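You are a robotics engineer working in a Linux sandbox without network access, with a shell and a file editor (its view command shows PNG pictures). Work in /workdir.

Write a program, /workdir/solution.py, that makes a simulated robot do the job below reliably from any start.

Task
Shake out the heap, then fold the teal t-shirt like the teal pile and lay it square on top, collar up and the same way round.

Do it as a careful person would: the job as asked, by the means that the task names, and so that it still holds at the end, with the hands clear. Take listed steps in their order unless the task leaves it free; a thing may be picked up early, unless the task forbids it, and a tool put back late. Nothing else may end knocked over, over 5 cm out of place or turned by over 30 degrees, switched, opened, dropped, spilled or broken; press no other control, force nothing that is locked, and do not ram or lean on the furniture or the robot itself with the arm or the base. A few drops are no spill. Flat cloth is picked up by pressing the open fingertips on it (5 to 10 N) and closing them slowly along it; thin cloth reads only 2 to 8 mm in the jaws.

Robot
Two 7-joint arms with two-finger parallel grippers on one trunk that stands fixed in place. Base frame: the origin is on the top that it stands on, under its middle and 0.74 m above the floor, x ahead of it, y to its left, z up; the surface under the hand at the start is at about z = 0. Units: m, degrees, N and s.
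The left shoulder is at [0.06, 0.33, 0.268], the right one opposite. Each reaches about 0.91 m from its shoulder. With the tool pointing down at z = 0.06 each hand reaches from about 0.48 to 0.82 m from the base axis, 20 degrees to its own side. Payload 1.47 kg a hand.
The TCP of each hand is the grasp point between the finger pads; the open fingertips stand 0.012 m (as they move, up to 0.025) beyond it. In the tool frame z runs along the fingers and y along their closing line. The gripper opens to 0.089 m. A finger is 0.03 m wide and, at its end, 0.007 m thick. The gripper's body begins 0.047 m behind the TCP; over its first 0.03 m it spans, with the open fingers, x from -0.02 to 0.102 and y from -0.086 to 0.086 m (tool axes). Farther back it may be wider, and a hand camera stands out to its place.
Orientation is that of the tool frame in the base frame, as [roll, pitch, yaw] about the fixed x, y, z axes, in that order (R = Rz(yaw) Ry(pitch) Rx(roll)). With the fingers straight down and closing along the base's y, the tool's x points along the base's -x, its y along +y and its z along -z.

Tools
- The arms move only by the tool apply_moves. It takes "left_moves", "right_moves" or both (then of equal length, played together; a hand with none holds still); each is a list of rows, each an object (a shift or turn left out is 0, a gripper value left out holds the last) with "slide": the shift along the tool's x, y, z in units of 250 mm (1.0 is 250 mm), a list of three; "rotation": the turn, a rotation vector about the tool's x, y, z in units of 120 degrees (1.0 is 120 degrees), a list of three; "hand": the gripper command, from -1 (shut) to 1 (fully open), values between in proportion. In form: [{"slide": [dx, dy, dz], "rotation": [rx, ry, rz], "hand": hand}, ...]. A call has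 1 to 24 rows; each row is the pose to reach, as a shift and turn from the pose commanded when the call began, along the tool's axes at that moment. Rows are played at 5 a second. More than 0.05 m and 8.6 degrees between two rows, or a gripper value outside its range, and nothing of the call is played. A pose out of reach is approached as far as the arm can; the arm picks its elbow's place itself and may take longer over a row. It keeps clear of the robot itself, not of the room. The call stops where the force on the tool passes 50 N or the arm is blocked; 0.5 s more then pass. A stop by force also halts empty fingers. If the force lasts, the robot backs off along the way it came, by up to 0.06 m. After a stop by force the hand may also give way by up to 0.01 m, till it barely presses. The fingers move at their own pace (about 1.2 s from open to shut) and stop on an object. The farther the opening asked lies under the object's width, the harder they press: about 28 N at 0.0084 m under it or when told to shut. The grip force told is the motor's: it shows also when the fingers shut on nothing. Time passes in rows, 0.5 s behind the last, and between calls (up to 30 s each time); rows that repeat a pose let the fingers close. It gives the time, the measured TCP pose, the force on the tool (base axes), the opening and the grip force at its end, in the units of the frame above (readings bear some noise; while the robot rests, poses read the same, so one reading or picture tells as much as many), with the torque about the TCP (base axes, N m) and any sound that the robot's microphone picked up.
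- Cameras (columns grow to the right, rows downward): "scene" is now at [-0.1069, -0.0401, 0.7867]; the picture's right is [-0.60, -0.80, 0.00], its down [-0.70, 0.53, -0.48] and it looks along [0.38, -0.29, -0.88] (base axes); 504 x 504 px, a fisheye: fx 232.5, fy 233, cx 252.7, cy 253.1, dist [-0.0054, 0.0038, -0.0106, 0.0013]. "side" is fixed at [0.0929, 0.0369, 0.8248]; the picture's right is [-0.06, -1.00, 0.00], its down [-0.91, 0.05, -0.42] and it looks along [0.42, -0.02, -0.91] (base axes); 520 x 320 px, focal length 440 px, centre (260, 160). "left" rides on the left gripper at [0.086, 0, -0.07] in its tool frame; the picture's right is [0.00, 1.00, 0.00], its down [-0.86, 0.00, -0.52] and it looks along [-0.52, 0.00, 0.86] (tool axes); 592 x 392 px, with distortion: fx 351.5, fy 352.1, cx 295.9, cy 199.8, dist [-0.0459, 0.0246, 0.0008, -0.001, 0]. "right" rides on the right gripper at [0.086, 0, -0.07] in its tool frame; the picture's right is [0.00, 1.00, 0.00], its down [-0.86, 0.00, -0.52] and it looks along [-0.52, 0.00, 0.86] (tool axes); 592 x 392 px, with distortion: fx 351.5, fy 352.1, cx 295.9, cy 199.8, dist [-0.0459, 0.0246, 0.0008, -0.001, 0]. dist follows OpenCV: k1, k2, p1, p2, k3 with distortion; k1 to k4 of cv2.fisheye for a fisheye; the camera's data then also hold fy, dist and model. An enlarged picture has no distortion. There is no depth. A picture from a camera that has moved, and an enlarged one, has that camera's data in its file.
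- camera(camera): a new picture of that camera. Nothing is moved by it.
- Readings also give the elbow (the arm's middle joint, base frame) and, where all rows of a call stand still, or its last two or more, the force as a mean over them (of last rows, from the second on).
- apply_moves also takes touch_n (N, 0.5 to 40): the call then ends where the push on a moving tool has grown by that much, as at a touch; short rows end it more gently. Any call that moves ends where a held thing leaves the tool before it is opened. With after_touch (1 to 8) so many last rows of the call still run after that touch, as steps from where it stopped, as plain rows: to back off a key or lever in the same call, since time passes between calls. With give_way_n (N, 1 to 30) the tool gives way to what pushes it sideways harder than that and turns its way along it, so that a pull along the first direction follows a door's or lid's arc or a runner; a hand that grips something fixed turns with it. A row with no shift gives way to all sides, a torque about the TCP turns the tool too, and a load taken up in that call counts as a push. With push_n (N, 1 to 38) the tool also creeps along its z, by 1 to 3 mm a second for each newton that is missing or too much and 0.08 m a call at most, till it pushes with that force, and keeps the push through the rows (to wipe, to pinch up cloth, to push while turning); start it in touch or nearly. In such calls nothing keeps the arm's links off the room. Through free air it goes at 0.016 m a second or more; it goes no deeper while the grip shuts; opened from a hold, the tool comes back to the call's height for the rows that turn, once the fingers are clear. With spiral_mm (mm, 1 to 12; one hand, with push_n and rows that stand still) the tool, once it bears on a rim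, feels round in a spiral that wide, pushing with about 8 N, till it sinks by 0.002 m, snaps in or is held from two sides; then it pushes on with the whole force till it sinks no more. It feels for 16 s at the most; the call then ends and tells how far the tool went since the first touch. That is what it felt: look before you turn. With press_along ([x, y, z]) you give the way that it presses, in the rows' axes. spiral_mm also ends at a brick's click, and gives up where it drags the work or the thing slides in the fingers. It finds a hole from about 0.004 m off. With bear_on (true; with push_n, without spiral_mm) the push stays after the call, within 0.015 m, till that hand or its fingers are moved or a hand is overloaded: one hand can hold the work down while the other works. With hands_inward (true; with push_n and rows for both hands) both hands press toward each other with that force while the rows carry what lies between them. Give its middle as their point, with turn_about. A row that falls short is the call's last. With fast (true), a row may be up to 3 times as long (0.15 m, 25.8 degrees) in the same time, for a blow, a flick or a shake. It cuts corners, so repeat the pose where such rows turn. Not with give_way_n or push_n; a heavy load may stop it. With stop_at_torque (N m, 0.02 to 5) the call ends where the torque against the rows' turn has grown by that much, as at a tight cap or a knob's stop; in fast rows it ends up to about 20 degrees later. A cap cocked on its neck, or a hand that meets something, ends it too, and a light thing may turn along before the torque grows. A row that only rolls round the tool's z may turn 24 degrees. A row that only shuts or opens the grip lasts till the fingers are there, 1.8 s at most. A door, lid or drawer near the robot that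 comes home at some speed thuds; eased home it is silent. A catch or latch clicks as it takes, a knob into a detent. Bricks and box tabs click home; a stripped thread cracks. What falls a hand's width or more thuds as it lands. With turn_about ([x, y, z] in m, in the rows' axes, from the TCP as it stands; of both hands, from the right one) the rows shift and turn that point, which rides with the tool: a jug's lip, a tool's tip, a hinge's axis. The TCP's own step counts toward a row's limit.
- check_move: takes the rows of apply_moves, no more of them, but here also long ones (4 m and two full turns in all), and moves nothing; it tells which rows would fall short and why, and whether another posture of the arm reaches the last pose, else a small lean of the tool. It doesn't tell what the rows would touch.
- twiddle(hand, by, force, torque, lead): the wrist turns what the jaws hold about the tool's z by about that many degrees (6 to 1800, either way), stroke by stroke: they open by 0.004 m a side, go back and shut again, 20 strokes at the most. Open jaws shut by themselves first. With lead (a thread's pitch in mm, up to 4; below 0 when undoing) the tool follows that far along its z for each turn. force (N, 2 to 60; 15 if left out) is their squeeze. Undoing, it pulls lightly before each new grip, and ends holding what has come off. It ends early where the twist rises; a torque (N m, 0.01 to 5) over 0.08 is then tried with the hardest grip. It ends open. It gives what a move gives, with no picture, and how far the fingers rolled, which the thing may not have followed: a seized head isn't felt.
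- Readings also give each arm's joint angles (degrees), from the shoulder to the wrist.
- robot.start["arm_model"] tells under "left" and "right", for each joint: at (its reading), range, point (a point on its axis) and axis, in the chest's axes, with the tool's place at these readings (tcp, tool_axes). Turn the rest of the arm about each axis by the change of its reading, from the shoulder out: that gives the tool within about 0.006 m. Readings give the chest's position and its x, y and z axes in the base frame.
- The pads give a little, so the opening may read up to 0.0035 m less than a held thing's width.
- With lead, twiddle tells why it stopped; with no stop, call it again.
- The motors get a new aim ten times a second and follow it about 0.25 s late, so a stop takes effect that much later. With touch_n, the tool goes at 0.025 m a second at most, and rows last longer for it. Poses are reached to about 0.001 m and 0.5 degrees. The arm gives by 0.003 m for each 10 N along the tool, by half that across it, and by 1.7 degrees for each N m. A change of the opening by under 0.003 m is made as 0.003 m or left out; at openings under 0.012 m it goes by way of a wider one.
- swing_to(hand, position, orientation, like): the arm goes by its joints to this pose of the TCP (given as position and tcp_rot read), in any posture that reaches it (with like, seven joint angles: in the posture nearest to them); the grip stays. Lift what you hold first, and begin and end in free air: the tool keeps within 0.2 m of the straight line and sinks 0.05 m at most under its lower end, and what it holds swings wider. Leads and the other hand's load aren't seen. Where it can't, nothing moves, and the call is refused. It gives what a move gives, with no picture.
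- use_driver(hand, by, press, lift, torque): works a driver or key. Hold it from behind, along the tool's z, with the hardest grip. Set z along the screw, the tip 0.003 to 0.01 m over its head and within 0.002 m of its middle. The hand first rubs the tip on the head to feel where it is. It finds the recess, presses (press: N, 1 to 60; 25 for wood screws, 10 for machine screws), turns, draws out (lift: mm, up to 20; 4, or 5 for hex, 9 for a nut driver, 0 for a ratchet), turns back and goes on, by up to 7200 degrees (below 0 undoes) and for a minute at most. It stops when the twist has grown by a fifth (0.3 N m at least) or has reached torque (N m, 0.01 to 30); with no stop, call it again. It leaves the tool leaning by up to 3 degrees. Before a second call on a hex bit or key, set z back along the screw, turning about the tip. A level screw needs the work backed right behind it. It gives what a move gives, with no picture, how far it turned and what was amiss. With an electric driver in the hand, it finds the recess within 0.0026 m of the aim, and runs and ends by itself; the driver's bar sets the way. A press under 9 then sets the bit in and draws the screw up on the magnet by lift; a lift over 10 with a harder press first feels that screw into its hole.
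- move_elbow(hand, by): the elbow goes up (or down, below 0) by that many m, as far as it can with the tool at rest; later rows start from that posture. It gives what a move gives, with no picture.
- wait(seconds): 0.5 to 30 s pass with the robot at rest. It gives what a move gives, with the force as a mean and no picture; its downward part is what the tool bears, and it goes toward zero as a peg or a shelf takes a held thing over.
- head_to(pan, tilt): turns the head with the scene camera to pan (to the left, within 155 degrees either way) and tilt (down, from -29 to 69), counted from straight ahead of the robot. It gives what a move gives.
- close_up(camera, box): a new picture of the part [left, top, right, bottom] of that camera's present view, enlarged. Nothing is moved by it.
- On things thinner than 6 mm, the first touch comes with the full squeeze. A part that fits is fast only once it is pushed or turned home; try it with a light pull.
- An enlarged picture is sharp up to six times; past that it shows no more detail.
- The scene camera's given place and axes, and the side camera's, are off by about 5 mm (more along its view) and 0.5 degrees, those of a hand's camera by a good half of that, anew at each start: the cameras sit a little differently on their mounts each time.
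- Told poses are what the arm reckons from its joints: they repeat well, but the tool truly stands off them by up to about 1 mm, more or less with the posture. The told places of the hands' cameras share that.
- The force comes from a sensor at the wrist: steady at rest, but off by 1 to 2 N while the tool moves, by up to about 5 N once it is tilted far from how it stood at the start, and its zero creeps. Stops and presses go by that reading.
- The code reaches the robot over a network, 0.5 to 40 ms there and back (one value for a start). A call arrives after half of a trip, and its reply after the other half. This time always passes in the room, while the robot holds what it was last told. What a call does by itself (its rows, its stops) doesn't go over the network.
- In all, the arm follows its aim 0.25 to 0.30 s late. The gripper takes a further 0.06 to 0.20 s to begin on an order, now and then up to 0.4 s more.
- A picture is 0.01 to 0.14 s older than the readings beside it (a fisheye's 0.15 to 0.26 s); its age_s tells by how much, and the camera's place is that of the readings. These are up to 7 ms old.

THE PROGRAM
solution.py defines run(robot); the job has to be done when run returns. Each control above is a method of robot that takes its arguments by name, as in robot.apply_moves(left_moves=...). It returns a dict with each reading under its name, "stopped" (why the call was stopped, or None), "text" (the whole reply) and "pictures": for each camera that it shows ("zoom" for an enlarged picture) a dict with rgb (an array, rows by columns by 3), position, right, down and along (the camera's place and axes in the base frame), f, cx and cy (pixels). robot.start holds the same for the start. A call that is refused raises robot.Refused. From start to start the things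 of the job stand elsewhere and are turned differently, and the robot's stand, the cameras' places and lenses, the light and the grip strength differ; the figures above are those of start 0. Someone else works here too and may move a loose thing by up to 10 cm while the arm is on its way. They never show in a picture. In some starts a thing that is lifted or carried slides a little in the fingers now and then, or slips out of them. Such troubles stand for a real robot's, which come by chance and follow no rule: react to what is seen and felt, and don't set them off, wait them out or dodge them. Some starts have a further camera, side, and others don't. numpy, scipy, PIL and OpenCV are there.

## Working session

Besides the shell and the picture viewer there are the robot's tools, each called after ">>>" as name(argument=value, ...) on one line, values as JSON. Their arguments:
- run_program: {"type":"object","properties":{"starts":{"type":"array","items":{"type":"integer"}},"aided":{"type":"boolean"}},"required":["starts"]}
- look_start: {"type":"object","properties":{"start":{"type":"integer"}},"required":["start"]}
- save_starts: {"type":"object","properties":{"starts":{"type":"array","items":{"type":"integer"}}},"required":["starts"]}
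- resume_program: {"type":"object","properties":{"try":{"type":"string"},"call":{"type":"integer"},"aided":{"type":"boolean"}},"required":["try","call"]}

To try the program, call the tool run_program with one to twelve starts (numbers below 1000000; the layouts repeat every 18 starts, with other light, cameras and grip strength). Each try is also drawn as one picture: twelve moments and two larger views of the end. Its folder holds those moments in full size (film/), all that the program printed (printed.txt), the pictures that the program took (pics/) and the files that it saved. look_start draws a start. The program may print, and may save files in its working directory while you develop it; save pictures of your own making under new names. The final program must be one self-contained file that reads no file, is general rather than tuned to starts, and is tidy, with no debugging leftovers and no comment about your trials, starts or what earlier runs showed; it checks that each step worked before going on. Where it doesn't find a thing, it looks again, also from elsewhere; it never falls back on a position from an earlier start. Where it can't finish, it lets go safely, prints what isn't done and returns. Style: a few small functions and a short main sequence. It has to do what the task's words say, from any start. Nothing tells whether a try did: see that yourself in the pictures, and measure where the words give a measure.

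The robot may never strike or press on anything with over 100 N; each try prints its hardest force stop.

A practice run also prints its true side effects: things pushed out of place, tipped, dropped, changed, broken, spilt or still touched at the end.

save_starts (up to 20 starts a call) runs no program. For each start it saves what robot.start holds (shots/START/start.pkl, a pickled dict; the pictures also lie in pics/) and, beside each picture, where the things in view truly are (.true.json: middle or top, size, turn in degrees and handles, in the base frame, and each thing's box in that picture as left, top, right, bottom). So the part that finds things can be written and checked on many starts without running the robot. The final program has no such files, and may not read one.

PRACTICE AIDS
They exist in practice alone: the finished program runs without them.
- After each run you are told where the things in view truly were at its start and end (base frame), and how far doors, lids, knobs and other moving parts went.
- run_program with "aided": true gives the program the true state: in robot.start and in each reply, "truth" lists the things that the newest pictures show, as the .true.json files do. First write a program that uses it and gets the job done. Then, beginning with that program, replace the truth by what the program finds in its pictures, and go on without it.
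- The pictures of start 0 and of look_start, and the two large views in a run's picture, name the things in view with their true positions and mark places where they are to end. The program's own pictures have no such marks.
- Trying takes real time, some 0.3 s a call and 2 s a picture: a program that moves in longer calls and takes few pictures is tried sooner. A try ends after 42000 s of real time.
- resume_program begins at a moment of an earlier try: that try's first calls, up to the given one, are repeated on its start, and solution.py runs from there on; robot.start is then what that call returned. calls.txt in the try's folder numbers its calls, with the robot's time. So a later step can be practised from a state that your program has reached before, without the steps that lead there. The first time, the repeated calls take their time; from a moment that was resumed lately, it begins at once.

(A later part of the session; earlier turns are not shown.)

```bash
cd /workdir && cat dev/head.py dev/move.py
```

```text
"""Shake out the teal t-shirt, fold it like the teal pile and lay it on top of that pile.

The heap is taken by its outermost ends, shaken and laid down, which frees the hem. By the hem the shirt is
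shaken again and laid flat, face up. Both sides are tucked under, and the strip is lifted by its middle,
so that it hangs folded in two, and laid on the pile. Every step starts from a fresh look at the shirt.
"""
import math

import cv2
import numpy as np
from scipy.spatial.transform import Rotation as Rot

HANDS = ('left', 'right')
SIDE = {'left': 1, 'right': -1}
SHOULDER = {'left': np.array([0.06, 0.33, 0.268]), 'right': np.array([0.06, -0.33, 0.268])}
PARK = {'left': np.array([0.33, 0.42, 0.30]), 'right': np.array([0.33, -0.54, 0.30])}       # out of the head's sight
READY = {'left': np.array([0.36, 0.17, 0.27]), 'right': np.array([0.40, -0.40, 0.27])}      # free air to turn the wrists in
FAST = 0.62          # m a second, for empty hands
OPEN = 0.089         # widest opening of the jaws
TIP = 0.024          # fingertips beyond the TCP while the jaws are less than half open
THIN, THICK = 0.001, 0.0052       # least opening of jaws that hold any cloth, and of those that hold a tucked side as well
SPLAY = 6            # degrees by which hands that work close together lean apart, to keep the wrists clear
LIE = 30             # heading at which the flat shirt has its neck in reach of the left hand, its hem of the right


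class Trouble(Exception):
    """A step did not come out as it should."""


def unit(v):
    v = np.asarray(v, float)
    return v / max(np.linalg.norm(v), 1e-9)


def heading(v):
    return np.degrees(np.arctan2(v[1], v[0]))


def way(angle):
    return np.array([np.cos(np.radians(angle)), np.sin(np.radians(angle))])


def at(xy, z):
    return np.array([xy[0], xy[1], z], float)


# ---------------------------------------------------------------- moving

def needed_lean(hand, p, tilt):
    """By how much more the fingers must lean from or toward the shoulder (degrees, as a level vector) for easy reach."""
    d = p - SHOULDER[hand]
    extra = np.outer(np.arange(1, 340) // 2 * 0.5 * (-1) ** np.arange(339), unit(d[:2]))
    lean = np.radians(tilt + extra)
    angle = np.linalg.norm(lean, axis=1)
    fingers = np.c_[lean * np.sinc(angle / np.pi)[:, None], -np.cos(angle)]
    flange = d - 0.247 * fingers
    along = (flange * fingers).sum(1)
    aside = flange - along[:, None] * fingers
    wrist = flange - 0.076 * aside / np.linalg.norm(aside, axis=1)[:, None]
    span = np.linalg.norm(wrist, axis=1)
    fault = np.maximum(abs(span - 0.4) - 0.235, 0) + np.maximum(0.12 - wrist[:, :2] @ unit(d[:2]), 0)
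    return extra[np.argmin(fault)]


def tool_rotation(hand, pose):
    """pose: x, y, z, yaw, tilt x, tilt y. At yaw 0 the fingers close along y and the camera is on the robot's side."""
    lean = pose[4:6] + needed_lean(hand, pose[:3], pose[4:6])
    return Rot.from_rotvec([lean[1], -lean[0], 0], degrees=True) * Rot.from_euler('yz', [180, pose[3]], degrees=True)


def yaw_at(hand, xy, wrist):
    """The yaw that the hand has at xy with its last joint at the angle wrist."""
    return wrist + heading(xy[:2] - SHOULDER[hand][:2]) + 180 * SIDE[hand]


def to(p=None, yaw=None, tilt=None, grip=None):
    """A waypoint; what is left out stays as it is."""
    return p, yaw, tilt, grip


class Arms:
    """Moves both hands along waypoints given in the base frame."""

    def __init__(self, robot):
        self.robot = robot
        self.reply = robot.start
        self.pose = {h: np.r_[self.position(h), (self.reply[h + '_tcp_rot'][2] + 360) % 360 - 180, 0, 0] for h in HANDS}

    def position(self, hand):
        return np.array(self.reply[hand + '_position'], float)

    def rotation(self, hand):
        return Rot.from_euler('xyz', self.reply[hand + '_tcp_rot'], degrees=True)

    def opening(self, hand):
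        return self.reply[hand + '_gripper_width']

    def holds(self, hand):
        return THIN < self.opening(hand) < 0.02

    def rows(self, hand, steps):
        p0, back = self.position(hand), self.rotation(hand).inv()
        rows = []
        for pose, grip in steps:
            row = {'slide': (back.apply(pose[:3] - p0) / 0.25).tolist(),
                   'rotation': ((back * tool_rotation(hand, pose)).as_rotvec(degrees=True) / 120).tolist()}
            if grip is not None:
                row['hand'] = float(np.clip(2 * grip / OPEN - 1, -1, 1))
            rows.append(row)
        return rows

    def play(self, steps, **options):
        """steps: for each hand a list of (pose, grip), one a row."""
        while steps:
            count = min(24, len(next(iter(steps.values()))))
            for h, todo in steps.items():
                back = self.rotation(h).inv()
                far = [k for k, (pose, _) in enumerate(todo[:count]) if (back * tool_rotation(h, pose)).magnitude() > 2.0]
                count = max(1, min([count] + far))
            self.reply = self.robot.apply_moves(**{h + '_moves': self.rows(h, s[:count]) for h, s in steps.items()}, **options)
            for h in steps:
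                self.pose[h] = steps[h][count - 1][0].copy()
            short = [line for line in self.reply['text'].splitlines() if 'out of reach' in line]
            miss = max(np.linalg.norm(self.position(h) - self.pose[h][:3]) for h in steps)
            if self.reply['stopped'] or (short and miss > 0.01):
                for h in steps:
                    self.settle(h)
                if 'touch_n' in options:
                    return
                raise Trouble(self.reply['stopped'] or short[0])
            steps = {h: s[count:] for h, s in steps.items() if s[count:]}

    def settle(self, hand):
        """Take the measured pose as the planned one."""
        rot, pose = self.rotation(hand), self.pose[hand]
        fingers = rot.apply([0, 0, 1])
        lean = unit(fingers[:2]) * np.degrees(np.arccos(np.clip(-fingers[2], -1, 1)))
        upright = Rot.from_rotvec([-lean[1], lean[0], 0], degrees=True) * rot
        yaw = heading(upright.apply([-1, 0, 0]))
        p = self.position(hand)
        self.pose[hand] = np.r_[p, pose[3] + (yaw - pose[3] + 180) % 360 - 180, lean]

    def swing(self, hand, p, yaw):
        """Go by the joints to the plain posture, elbow up, with the hand at p and turned as near to yaw as the wrist allows."""
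        side, reach = SIDE[hand], heading(p - SHOULDER[hand])
        wrist = np.clip(yaw - yaw_at(hand, p, 0), -165, 165)
        pose = np.r_[p, yaw_at(hand, p, wrist), 0, 0]
        self.reply = self.robot.swing_to(hand=hand, position=p.tolist(), like=[-side * reach, -25, 0, 140, 0, 65, float(side * wrist)],
                                         orientation=tool_rotation(hand, pose).as_euler('xyz', degrees=True).tolist())
        self.pose[hand] = pose

    def move(self, speed=0.22, ease=0, touch=None, **ways):
        """From waypoint to waypoint, the hands together, at about that many m a second.

        With ease (seconds) the hands gather and lose speed gradually and pass through the waypoints.
        With touch they stop short where they meet with that many N."""
        ways = {h: w if isinstance(w, list) else [w] for h, w in ways.items()}
        options = {'touch_n': touch} if touch else {'fast': True} if speed > 0.24 else {}
        turn = np.clip(speed * 34, 7.2, 22)
        poses = {h: [self.pose[h]] for h in ways}
        grips = {h: [None] for h in ways}
        for h in ways:
            for p, yaw, tilt, grip in ways[h]:
                last = poses[h][-1]
                goal = np.r_[last[:3] if p is None else p, last[3] if yaw is None else yaw, last[4:] if tilt is None else tilt]
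                poses[h] += list(np.linspace(last, goal, 13)[1:])
                grips[h] += [grip] * 12
        cost = 1e-6
        for h in ways:
            poses[h] = np.array(poses[h])
            rots = Rot.concatenate([tool_rotation(h, q) for q in poses[h]])
            cost = np.maximum(cost, np.degrees((rots[:-1].inv() * rots[1:]).magnitude()) / turn)
            cost = np.maximum(cost, np.linalg.norm(np.diff(poses[h][:, :3], axis=0), axis=1) * 5 / speed)
        total = np.r_[0, np.cumsum(cost)]
        if ease:
            pace = np.cumsum(np.convolve(np.ones(int(np.ceil(total[-1]))), np.ones(int(ease * 5))))
            marks = pace / pace[-1] * total[-1]
        else:
            marks = np.concatenate([np.linspace(a, b, max(1, int(np.ceil(b - a - 1e-3))) + 1)[1:]
                                    for a, b in zip(total[:-1:12], total[12::12])])
        places = np.interp(marks, total, np.arange(len(total)))
        self.play({h: [(np.array([np.interp(k, np.arange(len(total)), column) for column in poses[h].T]), grips[h][int(np.ceil(k - 1e-6))])
                       for k in places] for h in ways}, **options)

    def park(self, hands=HANDS):
        self.move(FAST, **{h: [to(at(self.pose[h], max(0.16, self.pose[h][2]))), to(PARK[h], tilt=(0, 0))] for h in hands})

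    def best_yaw(self, hand, closing, stations, camera=None):
        """A yaw whose jaws close along the heading closing and that suits the wrist at all stations (place, turn)."""
        def cost(yaw):
            wrist = max(abs(yaw + turn - yaw_at(hand, xy, 0)) for xy, turn in stations)
            wrong_side = camera is not None and way(yaw + 180) @ camera < 0
            return 0.3 * abs(yaw - self.pose[hand][3]) + wrist + 20 * max(wrist - 155, 0) + 5000 * wrong_side
        return min((closing - 90 + 180 * k for k in range(-4, 5)), key=cost)

    def together(self, half, path, wrists=None, splay=0, grip=None, **pace):
        """Move the hands as a pair along path: (middle, height, heading from right hand to left[, tilt]).

        They stay half from the middle and turn with the heading, or else keep the given wrist angles."""
        start = (heading(self.pose['left'] - self.pose['right']) + 90) % 360 - 90
        ways = {h: [] for h in HANDS}
        for middle, z, across, *tilt in path:
            for h in HANDS:
                p = at(middle + SIDE[h] * half * way(across), z)
                yaw = yaw_at(h, p, wrists[h]) if wrists else self.pose[h][3] + across - start
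                ways[h].append(to(p, yaw, tilt[0] - SIDE[h] * splay * way(across) if tilt else None, grip))
        self.move(**pace, **ways)

    def carry(self, *route, **options):
        self.together(*route, **options)
        self.check_hold()

    def half(self):
        return np.linalg.norm(self.pose['left'][:2] - self.pose['right'][:2]) / 2

    def shake(self):
        jerks = [(0.05, -0.08), (-0.03, 0)] * 2 + [(0, 0)]
        self.play({h: [(self.pose[h] + [x, 0, z, 0, 0, 0], None) for x, z in jerks] for h in HANDS}, fast=True)
        self.check_hold()

    def check_hold(self):
        if not all(self.holds(h) for h in HANDS):
            raise Trouble('the shirt has slipped out of a hand')

    def release(self, opening=0.03):
        self.move(**{h: [to(grip=opening), to(self.pose[h][:3] + [0, 0, 0.04])] for h in HANDS})
```

```bash
cd /workdir && cat dev/see.py
```

```text
# ---------------------------------------------------------------- seeing

CELL = 0.002         # pictures are laid out on a level grid of such cells
GRID = np.array([0.08, -0.62]) + CELL * np.indices((390, 580)).transpose(1, 2, 0)
FLAT = 0.004         # height of cloth that lies flat on the table


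def project(picture, points):
    """Pixels at which points of the base frame show."""
    x, y, z = ((points - picture['position']) @ np.array(picture[axis]) for axis in ('right', 'down', 'along'))
    x, y = x / np.maximum(z, 1e-3), y / np.maximum(z, 1e-3)
    if picture.get('dist') is not None:
        k1, k2, p1, p2, k3 = picture['dist']
        r = np.minimum(x * x + y * y, 1.5)
        radial = 1 + r * (k1 + r * (k2 + r * k3))
        x, y = x * (radial + 2 * p1 * y + 2 * p2 * x) + p2 * r, y * (radial + 2 * p2 * x + 2 * p1 * y) + p1 * r
    return np.stack([picture['f'] * x + picture['cx'], picture.get('fy', picture['f']) * y + picture['cy']], -1)


def grown(mask, by):
    return cv2.distanceTransform((~mask).astype(np.uint8), cv2.DIST_L2, 5) * CELL <= by


def around(xy, radius):
    return ((GRID - xy) ** 2).sum(-1) < radius ** 2


class View:
    """The upper share of a picture as it lies on the level plane at height z."""

    def __init__(self, picture, z=FLAT, share=1.0):
        rgb = cv2.GaussianBlur(picture['rgb'][:int(share * len(picture['rgb']))].astype(np.float32), (0, 0), 0.8)
        pixels = project(picture, np.dstack([GRID, np.full(GRID.shape[:2], z)])).astype(np.float32)
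        self.rgb = cv2.remap(rgb, pixels, None, cv2.INTER_LINEAR)
        self.seen = ((pixels > 1) & (pixels < np.array(rgb.shape[1::-1]) - 2)).all(-1)
        r, g, b = np.moveaxis(self.rgb, -1, 0)
        self.teal = (g > 1.22 * r + 2) & (g > 0.7 * b)
        self.yellow = (g > 1.8 * b + 10) & (r > 0.95 * g) & (r < 1.55 * g)

    def garments(self, without=False):
        """The pieces of teal cloth in view, the largest first."""
        cloth = ((self.teal | self.yellow) & ~np.array(without)).astype(np.uint8)
        cloth = cv2.morphologyEx(cv2.medianBlur(cloth, 3), cv2.MORPH_CLOSE, np.ones((5, 5)))
        contours = sorted(cv2.findContours(cloth, cv2.RETR_EXTERNAL, cv2.CHAIN_APPROX_NONE)[0], key=cv2.contourArea, reverse=True)
        found = [Garment(self, c) for c in contours if cv2.contourArea(c) * CELL ** 2 > 0.012]
        return [g for g in found if self.teal[g.mask].mean() > 0.5]


def motif_of(yellow):
    """Middle and area of the print whose yellow cells are given."""
    points = GRID[cv2.medianBlur(yellow.astype(np.uint8), 3) > 0].astype(np.float32)
    if len(points) > 50:
        points = points[np.linalg.norm(points - np.median(points, 0), axis=1) < 0.08]
    if len(points) <= 50:
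        return None, 0.0
    moments = cv2.moments(cv2.convexHull(points / CELL))
    return np.array([moments['m10'], moments['m01']]) / max(moments['m00'], 1) * CELL, moments['m00'] * CELL ** 2


class Garment:
    """A piece of cloth in a view: its outline, its middle, and its print as far as that shows."""

    def __init__(self, view, contour):
        self.view = view
        self.mask = cv2.drawContours(np.zeros(view.teal.shape, np.uint8), [contour], 0, 1, -1) > 0
        self.outline = GRID[contour[:, 0, 1], contour[:, 0, 0]]
        self.middle, self.area = GRID[self.mask].mean(0), self.mask.sum() * CELL ** 2
        self.motif, self.motif_area = motif_of(view.yellow & self.mask)

    def box(self):
        """Middle, sides and heading of the first side of the smallest rectangle round it."""
        return cv2.minAreaRect(self.outline.astype(np.float32))

    def ends(self, direction=None):
        """Two spots just inside its outermost ends, in that direction or else on its longest diameter."""
        hull = cv2.convexHull(self.outline.astype(np.float32))[:, 0]
        between = hull[:, None] - hull
        spans = np.linalg.norm(between, axis=2) if direction is None else between @ direction
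        tips = hull[list(divmod(spans.argmax(), len(hull)))]
        return [tip + 0.023 * unit(GRID[self.mask & around(tip, 0.03)].mean(0) - tip) for tip in tips]

    def pairs(self):
        """The pairs among its two ends and the corner that stands out most between them, the shortest first."""
        first, last = self.ends()
        aside = way(heading(last - first) + 90)
        corner = max(self.ends(aside), key=lambda spot: abs((spot - first) @ aside))
        return sorted([(first, last), (first, corner), (last, corner)], key=lambda pair: math.dist(*pair))


class Body:
    """Hem and sides of a shirt that lies open, neck toward the heading angle; u runs to the neck and v to the left."""

    def __init__(self, outline, angle):
        for _ in range(3):
            self.along, self.across = way(angle), way(angle + 90)
            u, v = outline @ self.along, outline @ self.across
            lower = (u > u.min() + 0.05) & (u < u.min() + 0.55 * np.ptp(u))
            middle, half = (v[lower].max() + v[lower].min()) / 2, np.ptp(v[lower]) / 2
            hem = (u < u.mean()) & (abs(v - middle) < half - 0.035)
            edges = [(v[hem], u[hem])] + [(u[lower & (side * (v - middle) > 0)], v[lower & (side * (v - middle) > 0)]) for side in (1, -1)]
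            if min(len(a) for a, _ in edges) < 20:
                self.fault = np.inf
                return
            lines = [np.polyfit(a, b, 1) for a, b in edges]
            angle += np.degrees(np.arctan(lines[1][0] + lines[2][0])) / 2
        self.hem, self.sides = lines[0], {1: lines[1], -1: lines[2]}
        self.u, self.v, self.length = u, v, np.ptp(u)
        self.width = np.linalg.norm(self.corner(1) - self.corner(-1))
        self.fault = (np.mean([np.std(b - np.polyval(line, a)) for (a, b), line in zip(edges, lines)])
                      + 0.01 * abs(lines[0][0]) + 0.01 * abs(lines[1][0] - lines[2][0]))

    def point(self, u, v):
        return u * self.along + v * self.across

    def peak(self, points, near):
        """The corner of the collar: where the cloth goes farthest toward the neck, about in line with near."""
        points = points[abs((points - near) @ self.across) < 0.025]
        if not len(points):
            raise Trouble('the collar is not to be seen')
        return points[points @ self.along > (points @ self.along).max() - 0.004].mean(0)

    def middle_at(self, u):
        v = self.v[abs(self.u - u) < 0.015]
        return self.point(u, (v.max() + v.min()) / 2)

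    def corner(self, side):
        (a, b), (c, d) = self.hem, self.sides[side]
        u = (a * d + b) / (1 - a * c)
        return self.point(u, c * u + d)


def camera_error(reply, hand, pictures):
    """How far the hand's camera sits off its told place (in its own axes), by where the open fingers show.

    The last picture belongs to reply; the others, of other backgrounds, help to tell the fingers from dark things."""
    picture = pictures[-1]
    bright = cv2.GaussianBlur(np.max([p['rgb'].max(2) for p in pictures], 0).astype(np.float32), (0, 0), 1)
    dark = np.clip(3 - bright / (np.percentile(bright, 3) + 1), -1, 1).astype(np.float32)
    tool = Rot.from_euler('xyz', reply[hand + '_tcp_rot'], degrees=True)
    half = reply[hand + '_gripper_width'] / 2
    slopes, shifts = [], []
    for side in (1, -1):
        finger = reply[hand + '_position'] + tool.apply(
            [(x, side * (half + y), z) for x in (0.015, -0.015) for y in (0, 0.008) for z in (0.012, -0.02)])
        pixels = project(picture, finger)
        shape = cv2.fillConvexPoly(np.zeros_like(dark), cv2.convexHull(np.round(pixels).astype(np.int32)), 1)
        shape = 2 * shape - cv2.dilate(shape, np.ones((13, 13)))
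        u, v = np.round(pixels[0]).astype(int)
        score = cv2.matchTemplate(dark[v - 38:v + 93, u - 68:u + 68], shape[v - 10:v + 65, u - 40:u + 40], cv2.TM_CCORR)
        shifts += list(np.array(cv2.minMaxLoc(score)[3]) - 28)
        slopes += list((project(picture, finger[0] - 0.001 * camera_axes(picture)) - pixels[0]).T / 0.001)
    error, misfit = np.linalg.lstsq(np.array(slopes), np.array(shifts, float), rcond=None)[:2]
    return error if misfit.sum() < 16 else np.zeros(3)


def camera_axes(picture):
    return np.array([picture[axis] for axis in ('right', 'down', 'along')])


def find_body(garment, pile):
    """The best fit of hem and sides, or None where the shirt lies open neither in its width nor in its length."""
    fits = [b for b in (Body(garment.outline, angle) for angle in range(0, 360, 15)) if b.fault < 0.008]
    fits = [b for b in fits if 0.8 < b.width / pile.width < 2.1 and (b.width > 1.55 * pile.width or b.length > 1.75 * pile.length)]
    if garment.motif is not None:
        fits = [b for b in fits if (garment.motif - b.corner(1)) @ b.along > max(0.52 * b.length, 0.85 * pile.length)]
    return min(fits, key=lambda b: b.fault, default=None)


def offset(view, guide, spot, radius):
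    """The shift from where the guide view has the cloth round spot to where this view has it, and how well they then agree."""
    near = view.seen & around(spot, radius)
    if near.sum() * CELL ** 2 < radius ** 2:
        return np.zeros(2), 0.0
    j, i, wide, high = cv2.boundingRect(near.astype(np.uint8))
    span = 18
    patch = (near * (2.0 * view.teal - 1)).astype(np.float32)[i:i + high, j:j + wide]
    field = np.pad(2.0 * guide.teal - 1, span).astype(np.float32)[i:i + high + 2 * span, j:j + wide + 2 * span]
    shifts = (span - np.indices((2 * span + 1,) * 2).reshape(2, -1).T) * CELL
    score = cv2.matchTemplate(field, patch, cv2.TM_CCORR).ravel() / near.sum() - 0.3 * np.linalg.norm(shifts, axis=1)
    return shifts[score >= score.max() - 0.002].mean(0), score.max()
```

```bash
cd /workdir && cat dev/steps.py
```

```text
class Eyes:
    """Takes pictures, with the cameras' places corrected."""

    def __init__(self, arms):
        self.arms, self.robot = arms, arms.robot
        self.pan, self.head_error, self.error = None, np.zeros(3), {}
        for h in HANDS:
            pictures = [self.robot.start['pictures'][h], self.robot.camera(camera=h)['pictures'][h]]
            self.error[h] = camera_error(arms.reply, h, pictures)

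    def head(self):
        lens = self.robot.start['pictures']['scene']
        box = [round(lens[centre] + side * 0.465 * lens['f']) for side in (-1, 1) for centre in ('cx', 'cy')]
        picture = self.robot.close_up(camera='scene', box=box)['pictures']['zoom']
        return dict(picture, position=picture['position'] + self.head_error)

    def survey(self):
        """Pictures by the head, looking ahead and then to either side, for as long as more are asked for."""
        for pan in (-3, -25, 20):
            if pan != self.pan:
                self.pan, self.arms.reply = pan, self.robot.head_to(pan=pan, tilt=58)
            yield self.head()

    def hand(self, hand):
        picture = self.robot.camera(camera=hand)['pictures'][hand]
        return dict(picture, position=picture['position'] + self.error[hand] @ camera_axes(picture))

    def from_above(self, xy, height, lean):
        """A picture by the left hand's camera from that place; the more the fingers lean, the steeper it looks down."""
        p = at(xy, height) - Rot.from_euler('y', -lean, degrees=True).apply([0.086, 0, 0.07])
        self.arms.move(FAST, left=[to(p, 180, (lean, 0), OPEN), to(), to()])
        return self.hand('left')


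def nearest(picture, z, xy):
    garments = [g for g in View(picture, z).garments() if np.linalg.norm(g.middle - xy) < 0.2]
    if not garments:
        raise Trouble('the teal cloth is not where it was seen')
    return min(garments, key=lambda g: np.linalg.norm(g.middle - xy))


class Pile:
    """The folded shirts, measured from above and then followed in the head's pictures."""

    def __init__(self, eyes, xy):
        self.eyes = eyes
        head = eyes.head()
        pictures = [eyes.from_above(xy + (0.11, aside), 0.44, 8) for aside in (0.14, 0)]
        motifs = [nearest(p, 0, xy).motif for p in pictures]
        if any(m is None for m in motifs):
            raise Trouble('the print on the pile does not show')
        rays = [(m - p['position'][:2]) / p['position'][2] for m, p in zip(motifs, pictures)]
        self.height = (motifs[0] - motifs[1]) @ (rays[0] - rays[1]) / np.sum((rays[0] - rays[1]) ** 2)
        top = nearest(pictures[1], self.height, xy)
        middle, sides, angle = top.box()
        quarter = max(range(4), key=lambda k: way(angle + 90 * k) @ (middle - top.motif))
        self.middle, self.motif, self.motif_area = np.array(middle), top.motif, top.motif_area
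        self.heading = heading(way(angle + 90 * quarter))
        self.length, self.width = sides[quarter % 2], sides[1 - quarter % 2]
        error = top.motif - nearest(head, self.height, xy).motif
        if np.linalg.norm(error) > 0.035:
            raise Trouble('the pile has been moved')
        eyes.head_error[:2] += error
        self.seen = nearest(dict(head, position=head['position'] + at(error, 0)), self.height, xy)

    def follow(self, head):
        """Take over where the head's picture has the pile, if it has been moved; tells whether it has."""
        shown = [g for g in View(head, self.height).garments() if abs(g.motif_area / self.seen.motif_area - 1) < 0.15]
        now = min(shown, key=lambda g: np.linalg.norm(g.motif - self.motif), default=None)
        if now is None or not 0.008 < np.linalg.norm(now.motif - self.motif) < 0.15:
            return False
        whole = abs(now.area / self.seen.area - 1) < 0.1
        turn = (now.box()[2] - self.seen.box()[2] + 45) % 90 - 45 if whole else 0
        arm = self.middle - self.motif
        self.middle = now.motif + np.linalg.norm(arm) * way(heading(arm) + turn)
        self.motif, self.heading, self.seen = now.motif, self.heading + turn, now if whole else self.seen
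        return True

    def covers(self, picture):
        """The cells of the table that it takes up or hides in that picture."""
        foot = np.array([self.middle + a * self.length / 2 * way(self.heading) + b * self.width / 2 * way(self.heading + 90)
                         for a in (1, -1) for b in (1, -1)])
        camera = picture['position']
        top = camera[:2] + (foot - camera[:2]) * camera[2] / (camera[2] - self.height)
        cells = np.round((np.r_[foot, top] - GRID[0, 0]) / CELL).astype(np.int32)[:, ::-1]
        return grown(cv2.fillConvexPoly(np.zeros(GRID.shape[:2], np.uint8), cv2.convexHull(cells.copy()), 1) > 0, 0.014)


def free_table(view, heap):
    """How far the bare table round the heap goes: to the left and right (y) and ahead (x)."""
    shade = np.log(cv2.GaussianBlur(view.rgb, (0, 0), 1) + 8)
    edges = (np.hypot(cv2.Sobel(shade, -1, 1, 0), cv2.Sobel(shade, -1, 0, 1)).max(2) > 0.45) & ~grown(heap.mask, 0.03)
    x, y = GRID[:, 0, 0], GRID[0, :, 1]
    beside = y[edges[(x > 0.3) & (x < 0.6)].sum(0) > 5]
    left, right = min(beside[beside > heap.middle[1]], default=y[-1]), max(beside[beside < heap.middle[1]], default=y[0])
    ahead = x[(edges[:, (y > right) & (y < left)].mean(1) > 0.5) & (x > 0.55)]
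    return left, right, min(ahead, default=x[-1])


# ---------------------------------------------------------------- the job

class Job:
    """Finds the pile and a place to work, and keeps an eye on the shirt."""

    def __init__(self, arms):
        self.arms = arms
        self.step, self.repeats, self.released, self.stacked = None, 0, [], False
        arms.move(FAST, left=[to(PARK['left'], 180, grip=OPEN), to()], right=[to(PARK['right'], grip=OPEN), to()])
        self.eyes = Eyes(arms)
        for head in self.eyes.survey():
            garments = View(head).garments()[:2]
            if len(garments) == 2:
                break
        else:
            raise Trouble('the heap and the pile are not both to be seen')
        pile, heap = sorted(garments, key=lambda g: np.prod(g.box()[1]) / g.area)
        self.pile = Pile(self.eyes, pile.middle)
        left, right, ahead = np.array(free_table(heap.view, heap)) + self.eyes.head_error[[1, 1, 0]]
        self.neck = np.array([np.clip(ahead - 0.1, 0.58, 0.645), np.clip(right + 0.378, -0.1, 0.05)])
        self.left = np.clip(left, self.neck[1] + 0.12, self.neck[1] + 0.16)

    def look(self):
        """The shirt as it lies on the table, and its body if it lies open."""
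        self.arms.park()
        for head in self.eyes.survey():
            self.pile.follow(head)
            for shirt in View(head).garments(self.pile.covers(head)):
                return shirt, find_body(shirt, self.pile)
        raise Trouble('the shirt is not to be seen')


def reach(spots):
    """How far the arms must reach for these spots, and how far across each other."""
    return max(np.linalg.norm(spots[h] - SHOULDER[h][:2]) for h in HANDS) + max(0, spots['right'][1] - spots['left'][1])


def approach(job, shirt, spots, yaws, opening, radius=0.13, slack=0):
    """Bring the hands over two spots of the shirt; tells just where these are, seen from close by, and gives the views."""
    arms, shifts, views = job.arms, {}, {}
    for h in HANDS:
        arms.swing(h, READY[h], yaws[h])
    arms.move(FAST, **{h: [to(at(spots[h], 0.17), yaws[h], (0, 0), opening), to()] for h in HANDS})
    for h in HANDS:
        picture = job.eyes.hand(h)
        views[h] = View(picture, share=0.57)
        views[h].seen &= ~job.pile.covers(picture)
        shifts[h], agreement = offset(views[h], shirt.view, spots[h], radius)
        if agreement < 0.55 or np.linalg.norm(shifts[h]) > 0.03 + slack:
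            raise Trouble('the shirt has been moved')
    return {h: spots[h] + shifts[h] * (np.linalg.norm(shifts[h]) > slack) for h in HANDS}, views


def pinch(arms, spots, opening, thickness=THIN):
    """Press the open fingertips on the cloth and close them; again and wider where they take too little."""
    arms.move(FAST, **{h: [to(at(spots[h], TIP + 0.045))] * 2 for h in spots})
    short = list(spots)
    for width, least in ((opening, thickness), (opening + 0.01, THIN), (opening + 0.02, THIN)):
        arms.move(**{h: [to(grip=width), to(at(spots[h], TIP + 0.015))] for h in short})
        arms.play({h: [(arms.pose[h], w) for w in [width] * 6 + [0]] for h in short}, push_n=7.5)
        for h in short:
            arms.pose[h][2] = arms.position(h)[2]
        short = [h for h in short if not (arms.holds(h) and arms.opening(h) > least)]
        if not short:
            return
    raise Trouble('the cloth did not come between the fingers')


def spots_to_shake(job, shirt, body):
    """Where the hands take the shirt to shake it: by its ends, and at further attempts by other spots than the last time."""
    if job.repeats:
        pairs = [pair for pair in shirt.pairs() if any(all(math.dist(spot, p) > 0.1 for p in job.released) for spot in pair)]
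    else:
        pairs = [shirt.ends(body.across)] if body else []
    pairs = [pair for pair in pairs if math.dist(*pair) > 0.17] or [shirt.ends()]
    return min((dict(zip(HANDS, pairs[job.repeats // 2 % len(pairs)][::order])) for order in (1, -1)), key=reach)


def shake_out(job, shirt, body):
    """Shake the shirt by its outermost ends and lay it face up, with the hem where the hands can take it."""
    arms, y = job.arms, job.neck[1] - 0.115
    if max(shirt.box()[1]) < 0.3:
        arms.swing('left', READY['left'], 180)
        shirt = nearest(job.eyes.from_above(shirt.middle - (0.02, 0), 0.48, 22), FLAT, shirt.middle)
    spots, wrists = spots_to_shake(job, shirt, body), {'left': 66, 'right': 140}
    spots, _ = approach(job, shirt, spots, {h: yaw_at(h, spots[h], wrists[h]) for h in HANDS}, 0.035, 0.05, 0.012)
    pinch(arms, spots, 0.035)
    widest = np.clip(arms.half(), 0.84 * job.pile.length, 0.23)
    arms.move(**{h: to(at(spots[h], 0.12)) for h in HANDS})
    arms.carry(min(arms.half() + 0.02, widest - 0.03), [((0.46, y), 0.40, 90)], wrists)
    arms.carry(widest, [((0.46, y), 0.40, 90)], wrists, touch=4)
    half = arms.half()
    arms.shake()
    head = job.eyes.head()
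    reaches_table = any(g.outline[:, 0].min() < 0.465 for g in View(head).garments(job.pile.covers(head)))
    more = 0.11 if reaches_table else 0
    if motif_of(View(head, 0.31 - more).yellow & around((0.5, y), 0.15))[1] > 0.8 * job.pile.motif_area:
        arms.carry(half - 0.004, [((0.33 - 0.7 * more, y), 0.31 + more, 90), ((0.60 + 0.3 * more, y), 0.07, 90)], wrists)
    else:
        x, hem = max(0.41, 0.23 + half), job.left - 0.05
        arms.carry(half - 0.012, [((x + 0.02, hem - 0.08), 0.42 + more, 140), ((x, hem), 0.41 + more, 180)], wrists, ease=0.8)
        arms.carry(half - 0.014, [((x, hem), 0.35 + more, 180)] + [((x, hem - 0.27), z, 175) for z in (0.08 + more, 0.08)], wrists)
    arms.release(0.035)
    job.released = [arms.position(h)[:2] for h in HANDS]


def hem_corners(body):
    hem = unit(body.corner(1) - body.corner(-1))
    return {h: body.corner(SIDE[h]) + 0.015 * body.along - SIDE[h] * 0.018 * hem for h in HANDS}


def lay_flat(job, shirt, body):
    """Shake the shirt by its hem corners and draw it out on the table, neck first."""
    arms, length, spots = job.arms, 2.12 * job.pile.length, hem_corners(body)
    start = (heading(spots['left'] - spots['right']) + 90) % 360 - 90
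    turn = LIE + 90 - start

    def below_neck(distance, aside=0):
        return job.neck - distance * way(LIE) + aside * way(LIE + 90)

    yaws = {h: arms.best_yaw(h, start - 90, [(spots[h], 0)] + [(below_neck(d, SIDE[h] * 0.14), turn) for d in (0, length)]) for h in HANDS}
    spots, _ = approach(job, shirt, spots, yaws, 0.03)
    pinch(arms, spots, 0.03)
    half = arms.half()
    arms.carry(half, [((spots['left'] + spots['right']) / 2 + 0.1 * body.along, 0.25, start + 0.3 * turn),
                      (below_neck(0.22), 0.45, start + 0.7 * turn), (below_neck(0.22), 0.53, LIE + 90)])
    arms.shake()
    arms.carry(half, [(below_neck(-0.02), length + 0.025, LIE + 90, 25 * way(LIE))], speed=0.16, ease=1.1)
    arms.carry(half, [(below_neck(-0.01), length - 0.005, LIE + 90), (below_neck(length - 0.065), 0.075, LIE + 90, (0, 0)),
                      (below_neck(length - 0.02), TIP + 0.012, LIE + 90)])
    arms.release()


def untucked_sides(job, shirt, body):
    """The sides of the shirt that are still to be tucked under: 1 for the left one, -1 for the right."""
    beyond = {s: (s * (body.v - shirt.motif @ body.across)).max() - job.pile.width / 2 for s in (1, -1)}
    return [s for s in beyond if beyond[s] > 0.04 or (beyond[s] > beyond[-s] and beyond[s] + beyond[-s] > 0.032)]


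def tuck(job, shirt, body):
    """Lift one side by its fold line till it hangs, and lay it down again outward, so that it ends up underneath."""
    side, *other = untucked_sides(job, shirt, body)
    arms, out, width = job.arms, side * body.across, job.pile.width
    if other:
        line, pulls = width / 2 - 0.003, {'left': 0.065, 'right': 0.065}
        hem = (body.corner(1) + body.corner(-1)) / 2 + (width / 2 - 0.008) * out
    else:
        line, pulls = width / 2 - 0.001, {'left': 0.012, 'right': 0.004}
        hem = body.corner(-side) + (width - 0.02) * out
    near, far = (body.peak(shirt.outline, shirt.motif + s * 0.05 * out) for s in (1, -1))
    shoulder = (near + far) / 2 - 0.039 * body.along + line * out
    spots = {'left': shoulder, 'right': body.point(np.polyval(body.hem, hem @ body.across) + 0.022, hem @ body.across)}
    yaws = {h: arms.best_yaw(h, heading(out), [(spots[h] + v * out, 0) for v in (-0.12, 0, pulls[h])]) for h in HANDS}
    spots, views = approach(job, shirt, spots, yaws, 0.035)
    spots['left'] = shoulder - near + body.peak(GRID[views['left'].teal & views['left'].seen], near + spots['left'] - shoulder)
    pinch(arms, spots, 0.035)
    lifts = {'left': 0.142, 'right': 0.11}
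    up = {h: [(-0.35 * z, 0.55 * z), (-0.85 * z, z)] for h, z in lifts.items()}
    down = {h: [(-0.7 * z, 0.75 * z), (-0.03, 0.025), (pulls[h], 0.012)] for h, z in lifts.items()}
    for path in (up, down):
        arms.move(0.15, **{h: [to(at(spots[h] + SIDE[h] * 0.003 * body.along + v * out, TIP + z)) for v, z in path[h]] for h in HANDS})
        arms.check_hold()
    arms.release()


def lift_strip(job, shirt, body):
    """Take the strip, with the sides under it, where it is to be folded, and lift it till both halves hang."""
    arms, pile = job.arms, job.pile
    middle = body.middle_at(shirt.motif @ body.along - (pile.length / 2 - np.linalg.norm(pile.middle - pile.motif)) - 0.014)
    across = heading(body.middle_at(body.u.max() - 0.05) - middle) + 93     # the right hand's pinch, made first, draws it askew
    aside = way(across)
    spots = {h: middle + SIDE[h] * 0.068 * aside for h in HANDS}
    yaws = {h: arms.best_yaw(h, across - 90, [(spots[h], 0), (pile.middle, pile.heading + 90 - across)], SIDE[h] * aside) for h in HANDS}
    middle = sum(approach(job, shirt, spots, yaws, 0.05)[0].values()) / 2
    left, right = middle + 0.05 * aside, middle - 0.05 * aside
    arms.move(FAST, right=to(at(right, 0.1)), left=to(at(left + 0.035 * aside, 0.15)))
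    pinch(arms, {'right': right}, 0.05, THICK)
    arms.move(right=to(at(right - 0.009 * aside, TIP + 0.01), tilt=(SPLAY + 7) * aside))
    pinch(arms, {'left': left}, 0.05, THICK)
    arms.carry(0.059, [(middle, TIP + z, across, (0, 0)) for z in (0.05, pile.height + pile.length + 0.055)], splay=SPLAY, speed=0.15, ease=0.8)


def stack(job):
    """Lay the hanging shirt on the pile, from the collar's edge to the fold's, and stroke the fold flat."""
    arms, pile = job.arms, job.pile
    edge, half = pile.length / 2, arms.half()

    def over_pile(along, z):
        """Where the fingertips are to be; both hands lean as the left one has to, so that they keep clear of each other."""
        p, aside = at(pile.middle + along * way(pile.heading), TIP + pile.height + z), way(pile.heading + 90)
        lean = needed_lean('left', p + at(half * aside, 0), -SPLAY * aside)
        return p[:2] - TIP * np.radians(lean), p[2], pile.heading + 90, lean

    for _ in range(3):
        arms.carry(half, [over_pile(edge + 0.04, pile.length + 0.03)], splay=SPLAY, speed=0.2, ease=0.8)
        if not pile.follow(job.eyes.head()):
            break
    arms.carry(half, [over_pile(edge + 0.035, pile.length - 0.01), over_pile(0.065 - edge, 0.05), over_pile(0.022 - edge, 0.024)],
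               splay=SPLAY, speed=0.15)
    arms.release(0.04)
    job.stacked = True
    for grip in (0.04, 0):
        arms.together(half + 0.005, [over_pile(0.046 - edge, 0.065)], splay=SPLAY, grip=grip)
    arms.together(half + 0.005, [over_pile(0.046 - edge, 0.029), over_pile(0.014 - edge, 0.022), over_pile(0.014 - edge, 0.06)],
                  splay=SPLAY, speed=0.1)
    arms.together(half + 0.03, [over_pile(-0.04, 0.16)], splay=SPLAY, speed=FAST)


def faults(job):
    """What a look from above finds amiss with the shirt on the pile."""
    pile = job.pile
    job.arms.park(['right'])
    job.arms.swing('left', READY['left'], 180)
    top = nearest(job.eyes.from_above(pile.middle + (0.11, 0), 0.46, 8), pile.height + 0.025, pile.middle)
    job.arms.park()
    extent = abs((top.outline - pile.middle) @ np.array([way(pile.heading), way(pile.heading + 90)]).T).max(0)
    beyond = (extent - (pile.length / 2, pile.width / 2)).max()
    found = []
    if beyond > 0.02:
        found.append('it sticks out by %.1f cm' % (100 * beyond))
    if top.motif is None or np.linalg.norm(top.motif - pile.motif) > 0.025:
        found.append('its print is not over that of the pile')
    return found


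def needed_step(job, shirt, body):
    """The step that the shirt needs next, as it lies now."""
    spread = body is not None and body.length > 1.8 * job.pile.length
    if body is None or (spread and shirt.motif_area < 0.5 * job.pile.motif_area):
        return shake_out
    if spread and body.fault < 0.0035 and abs(heading(body.along) - LIE) < 20:
        return tuck if untucked_sides(job, shirt, body) else lift_strip
    return lay_flat if body.width > 1.55 * job.pile.width and reach(hem_corners(body)) < 0.76 else shake_out


def next_step(job):
    """Take the step that the shirt needs, or shake it out afresh where that step gets no further."""
    shirt, body = job.look()
    step = needed_step(job, shirt, body)
    if step is job.step and job.repeats >= 3:
        step = shake_out
    job.step, job.repeats = step, job.repeats + 1 if step is job.step else 0
    step(job, shirt, body)
    if step is lift_strip:
        stack(job)


def let_go(arms):
    """Lay out on the table whatever still hangs from the hands, open them and draw them back."""
    holding = [h for h in HANDS if arms.holds(h) and arms.pose[h][2] > 0.2]
    try:
        for h in set(HANDS) - set(holding):
            arms.move(0.25, **{h: [to(grip=0.04), to(arms.pose[h][:3] + 0.12 * (SHOULDER[h] - arms.pose[h][:3]) + [0, 0, 0.03])]})
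            arms.park([h])
        if holding:
            middle = np.mean([arms.pose[h][:3] for h in holding], 0)
            arms.move(0.25, **{h: [to(arms.pose[h][:3] - middle + p, tilt=(0, 0)) for p in ((0.3, -0.15, middle[2]), (0.6, -0.15, 0.08))] for h in holding})
    except (Trouble, arms.robot.Refused) as trouble:
        print('While letting go:', trouble)
    arms.reply = arms.robot.apply_moves(left_moves=[{'hand': 0}], right_moves=[{'hand': 0}])


def run(robot):
    arms, job = Arms(robot), None
    for _ in range(20):
        try:
            job = job or Job(arms)
            if not job.stacked:
                next_step(job)
            if job.stacked:
                found = faults(job)
                print('Not done: the shirt is on the pile, but ' + ' and '.join(found) if found else 'The shirt lies folded on the pile.')
                return
        except (Trouble, robot.Refused) as trouble:
            print('Trying again:', trouble)
            let_go(arms)
    stacked = job and job.stacked
    print('Not done: how the shirt lies on the pile could not be checked.' if stacked else 'Not done: the shirt is not folded and stacked.')
```

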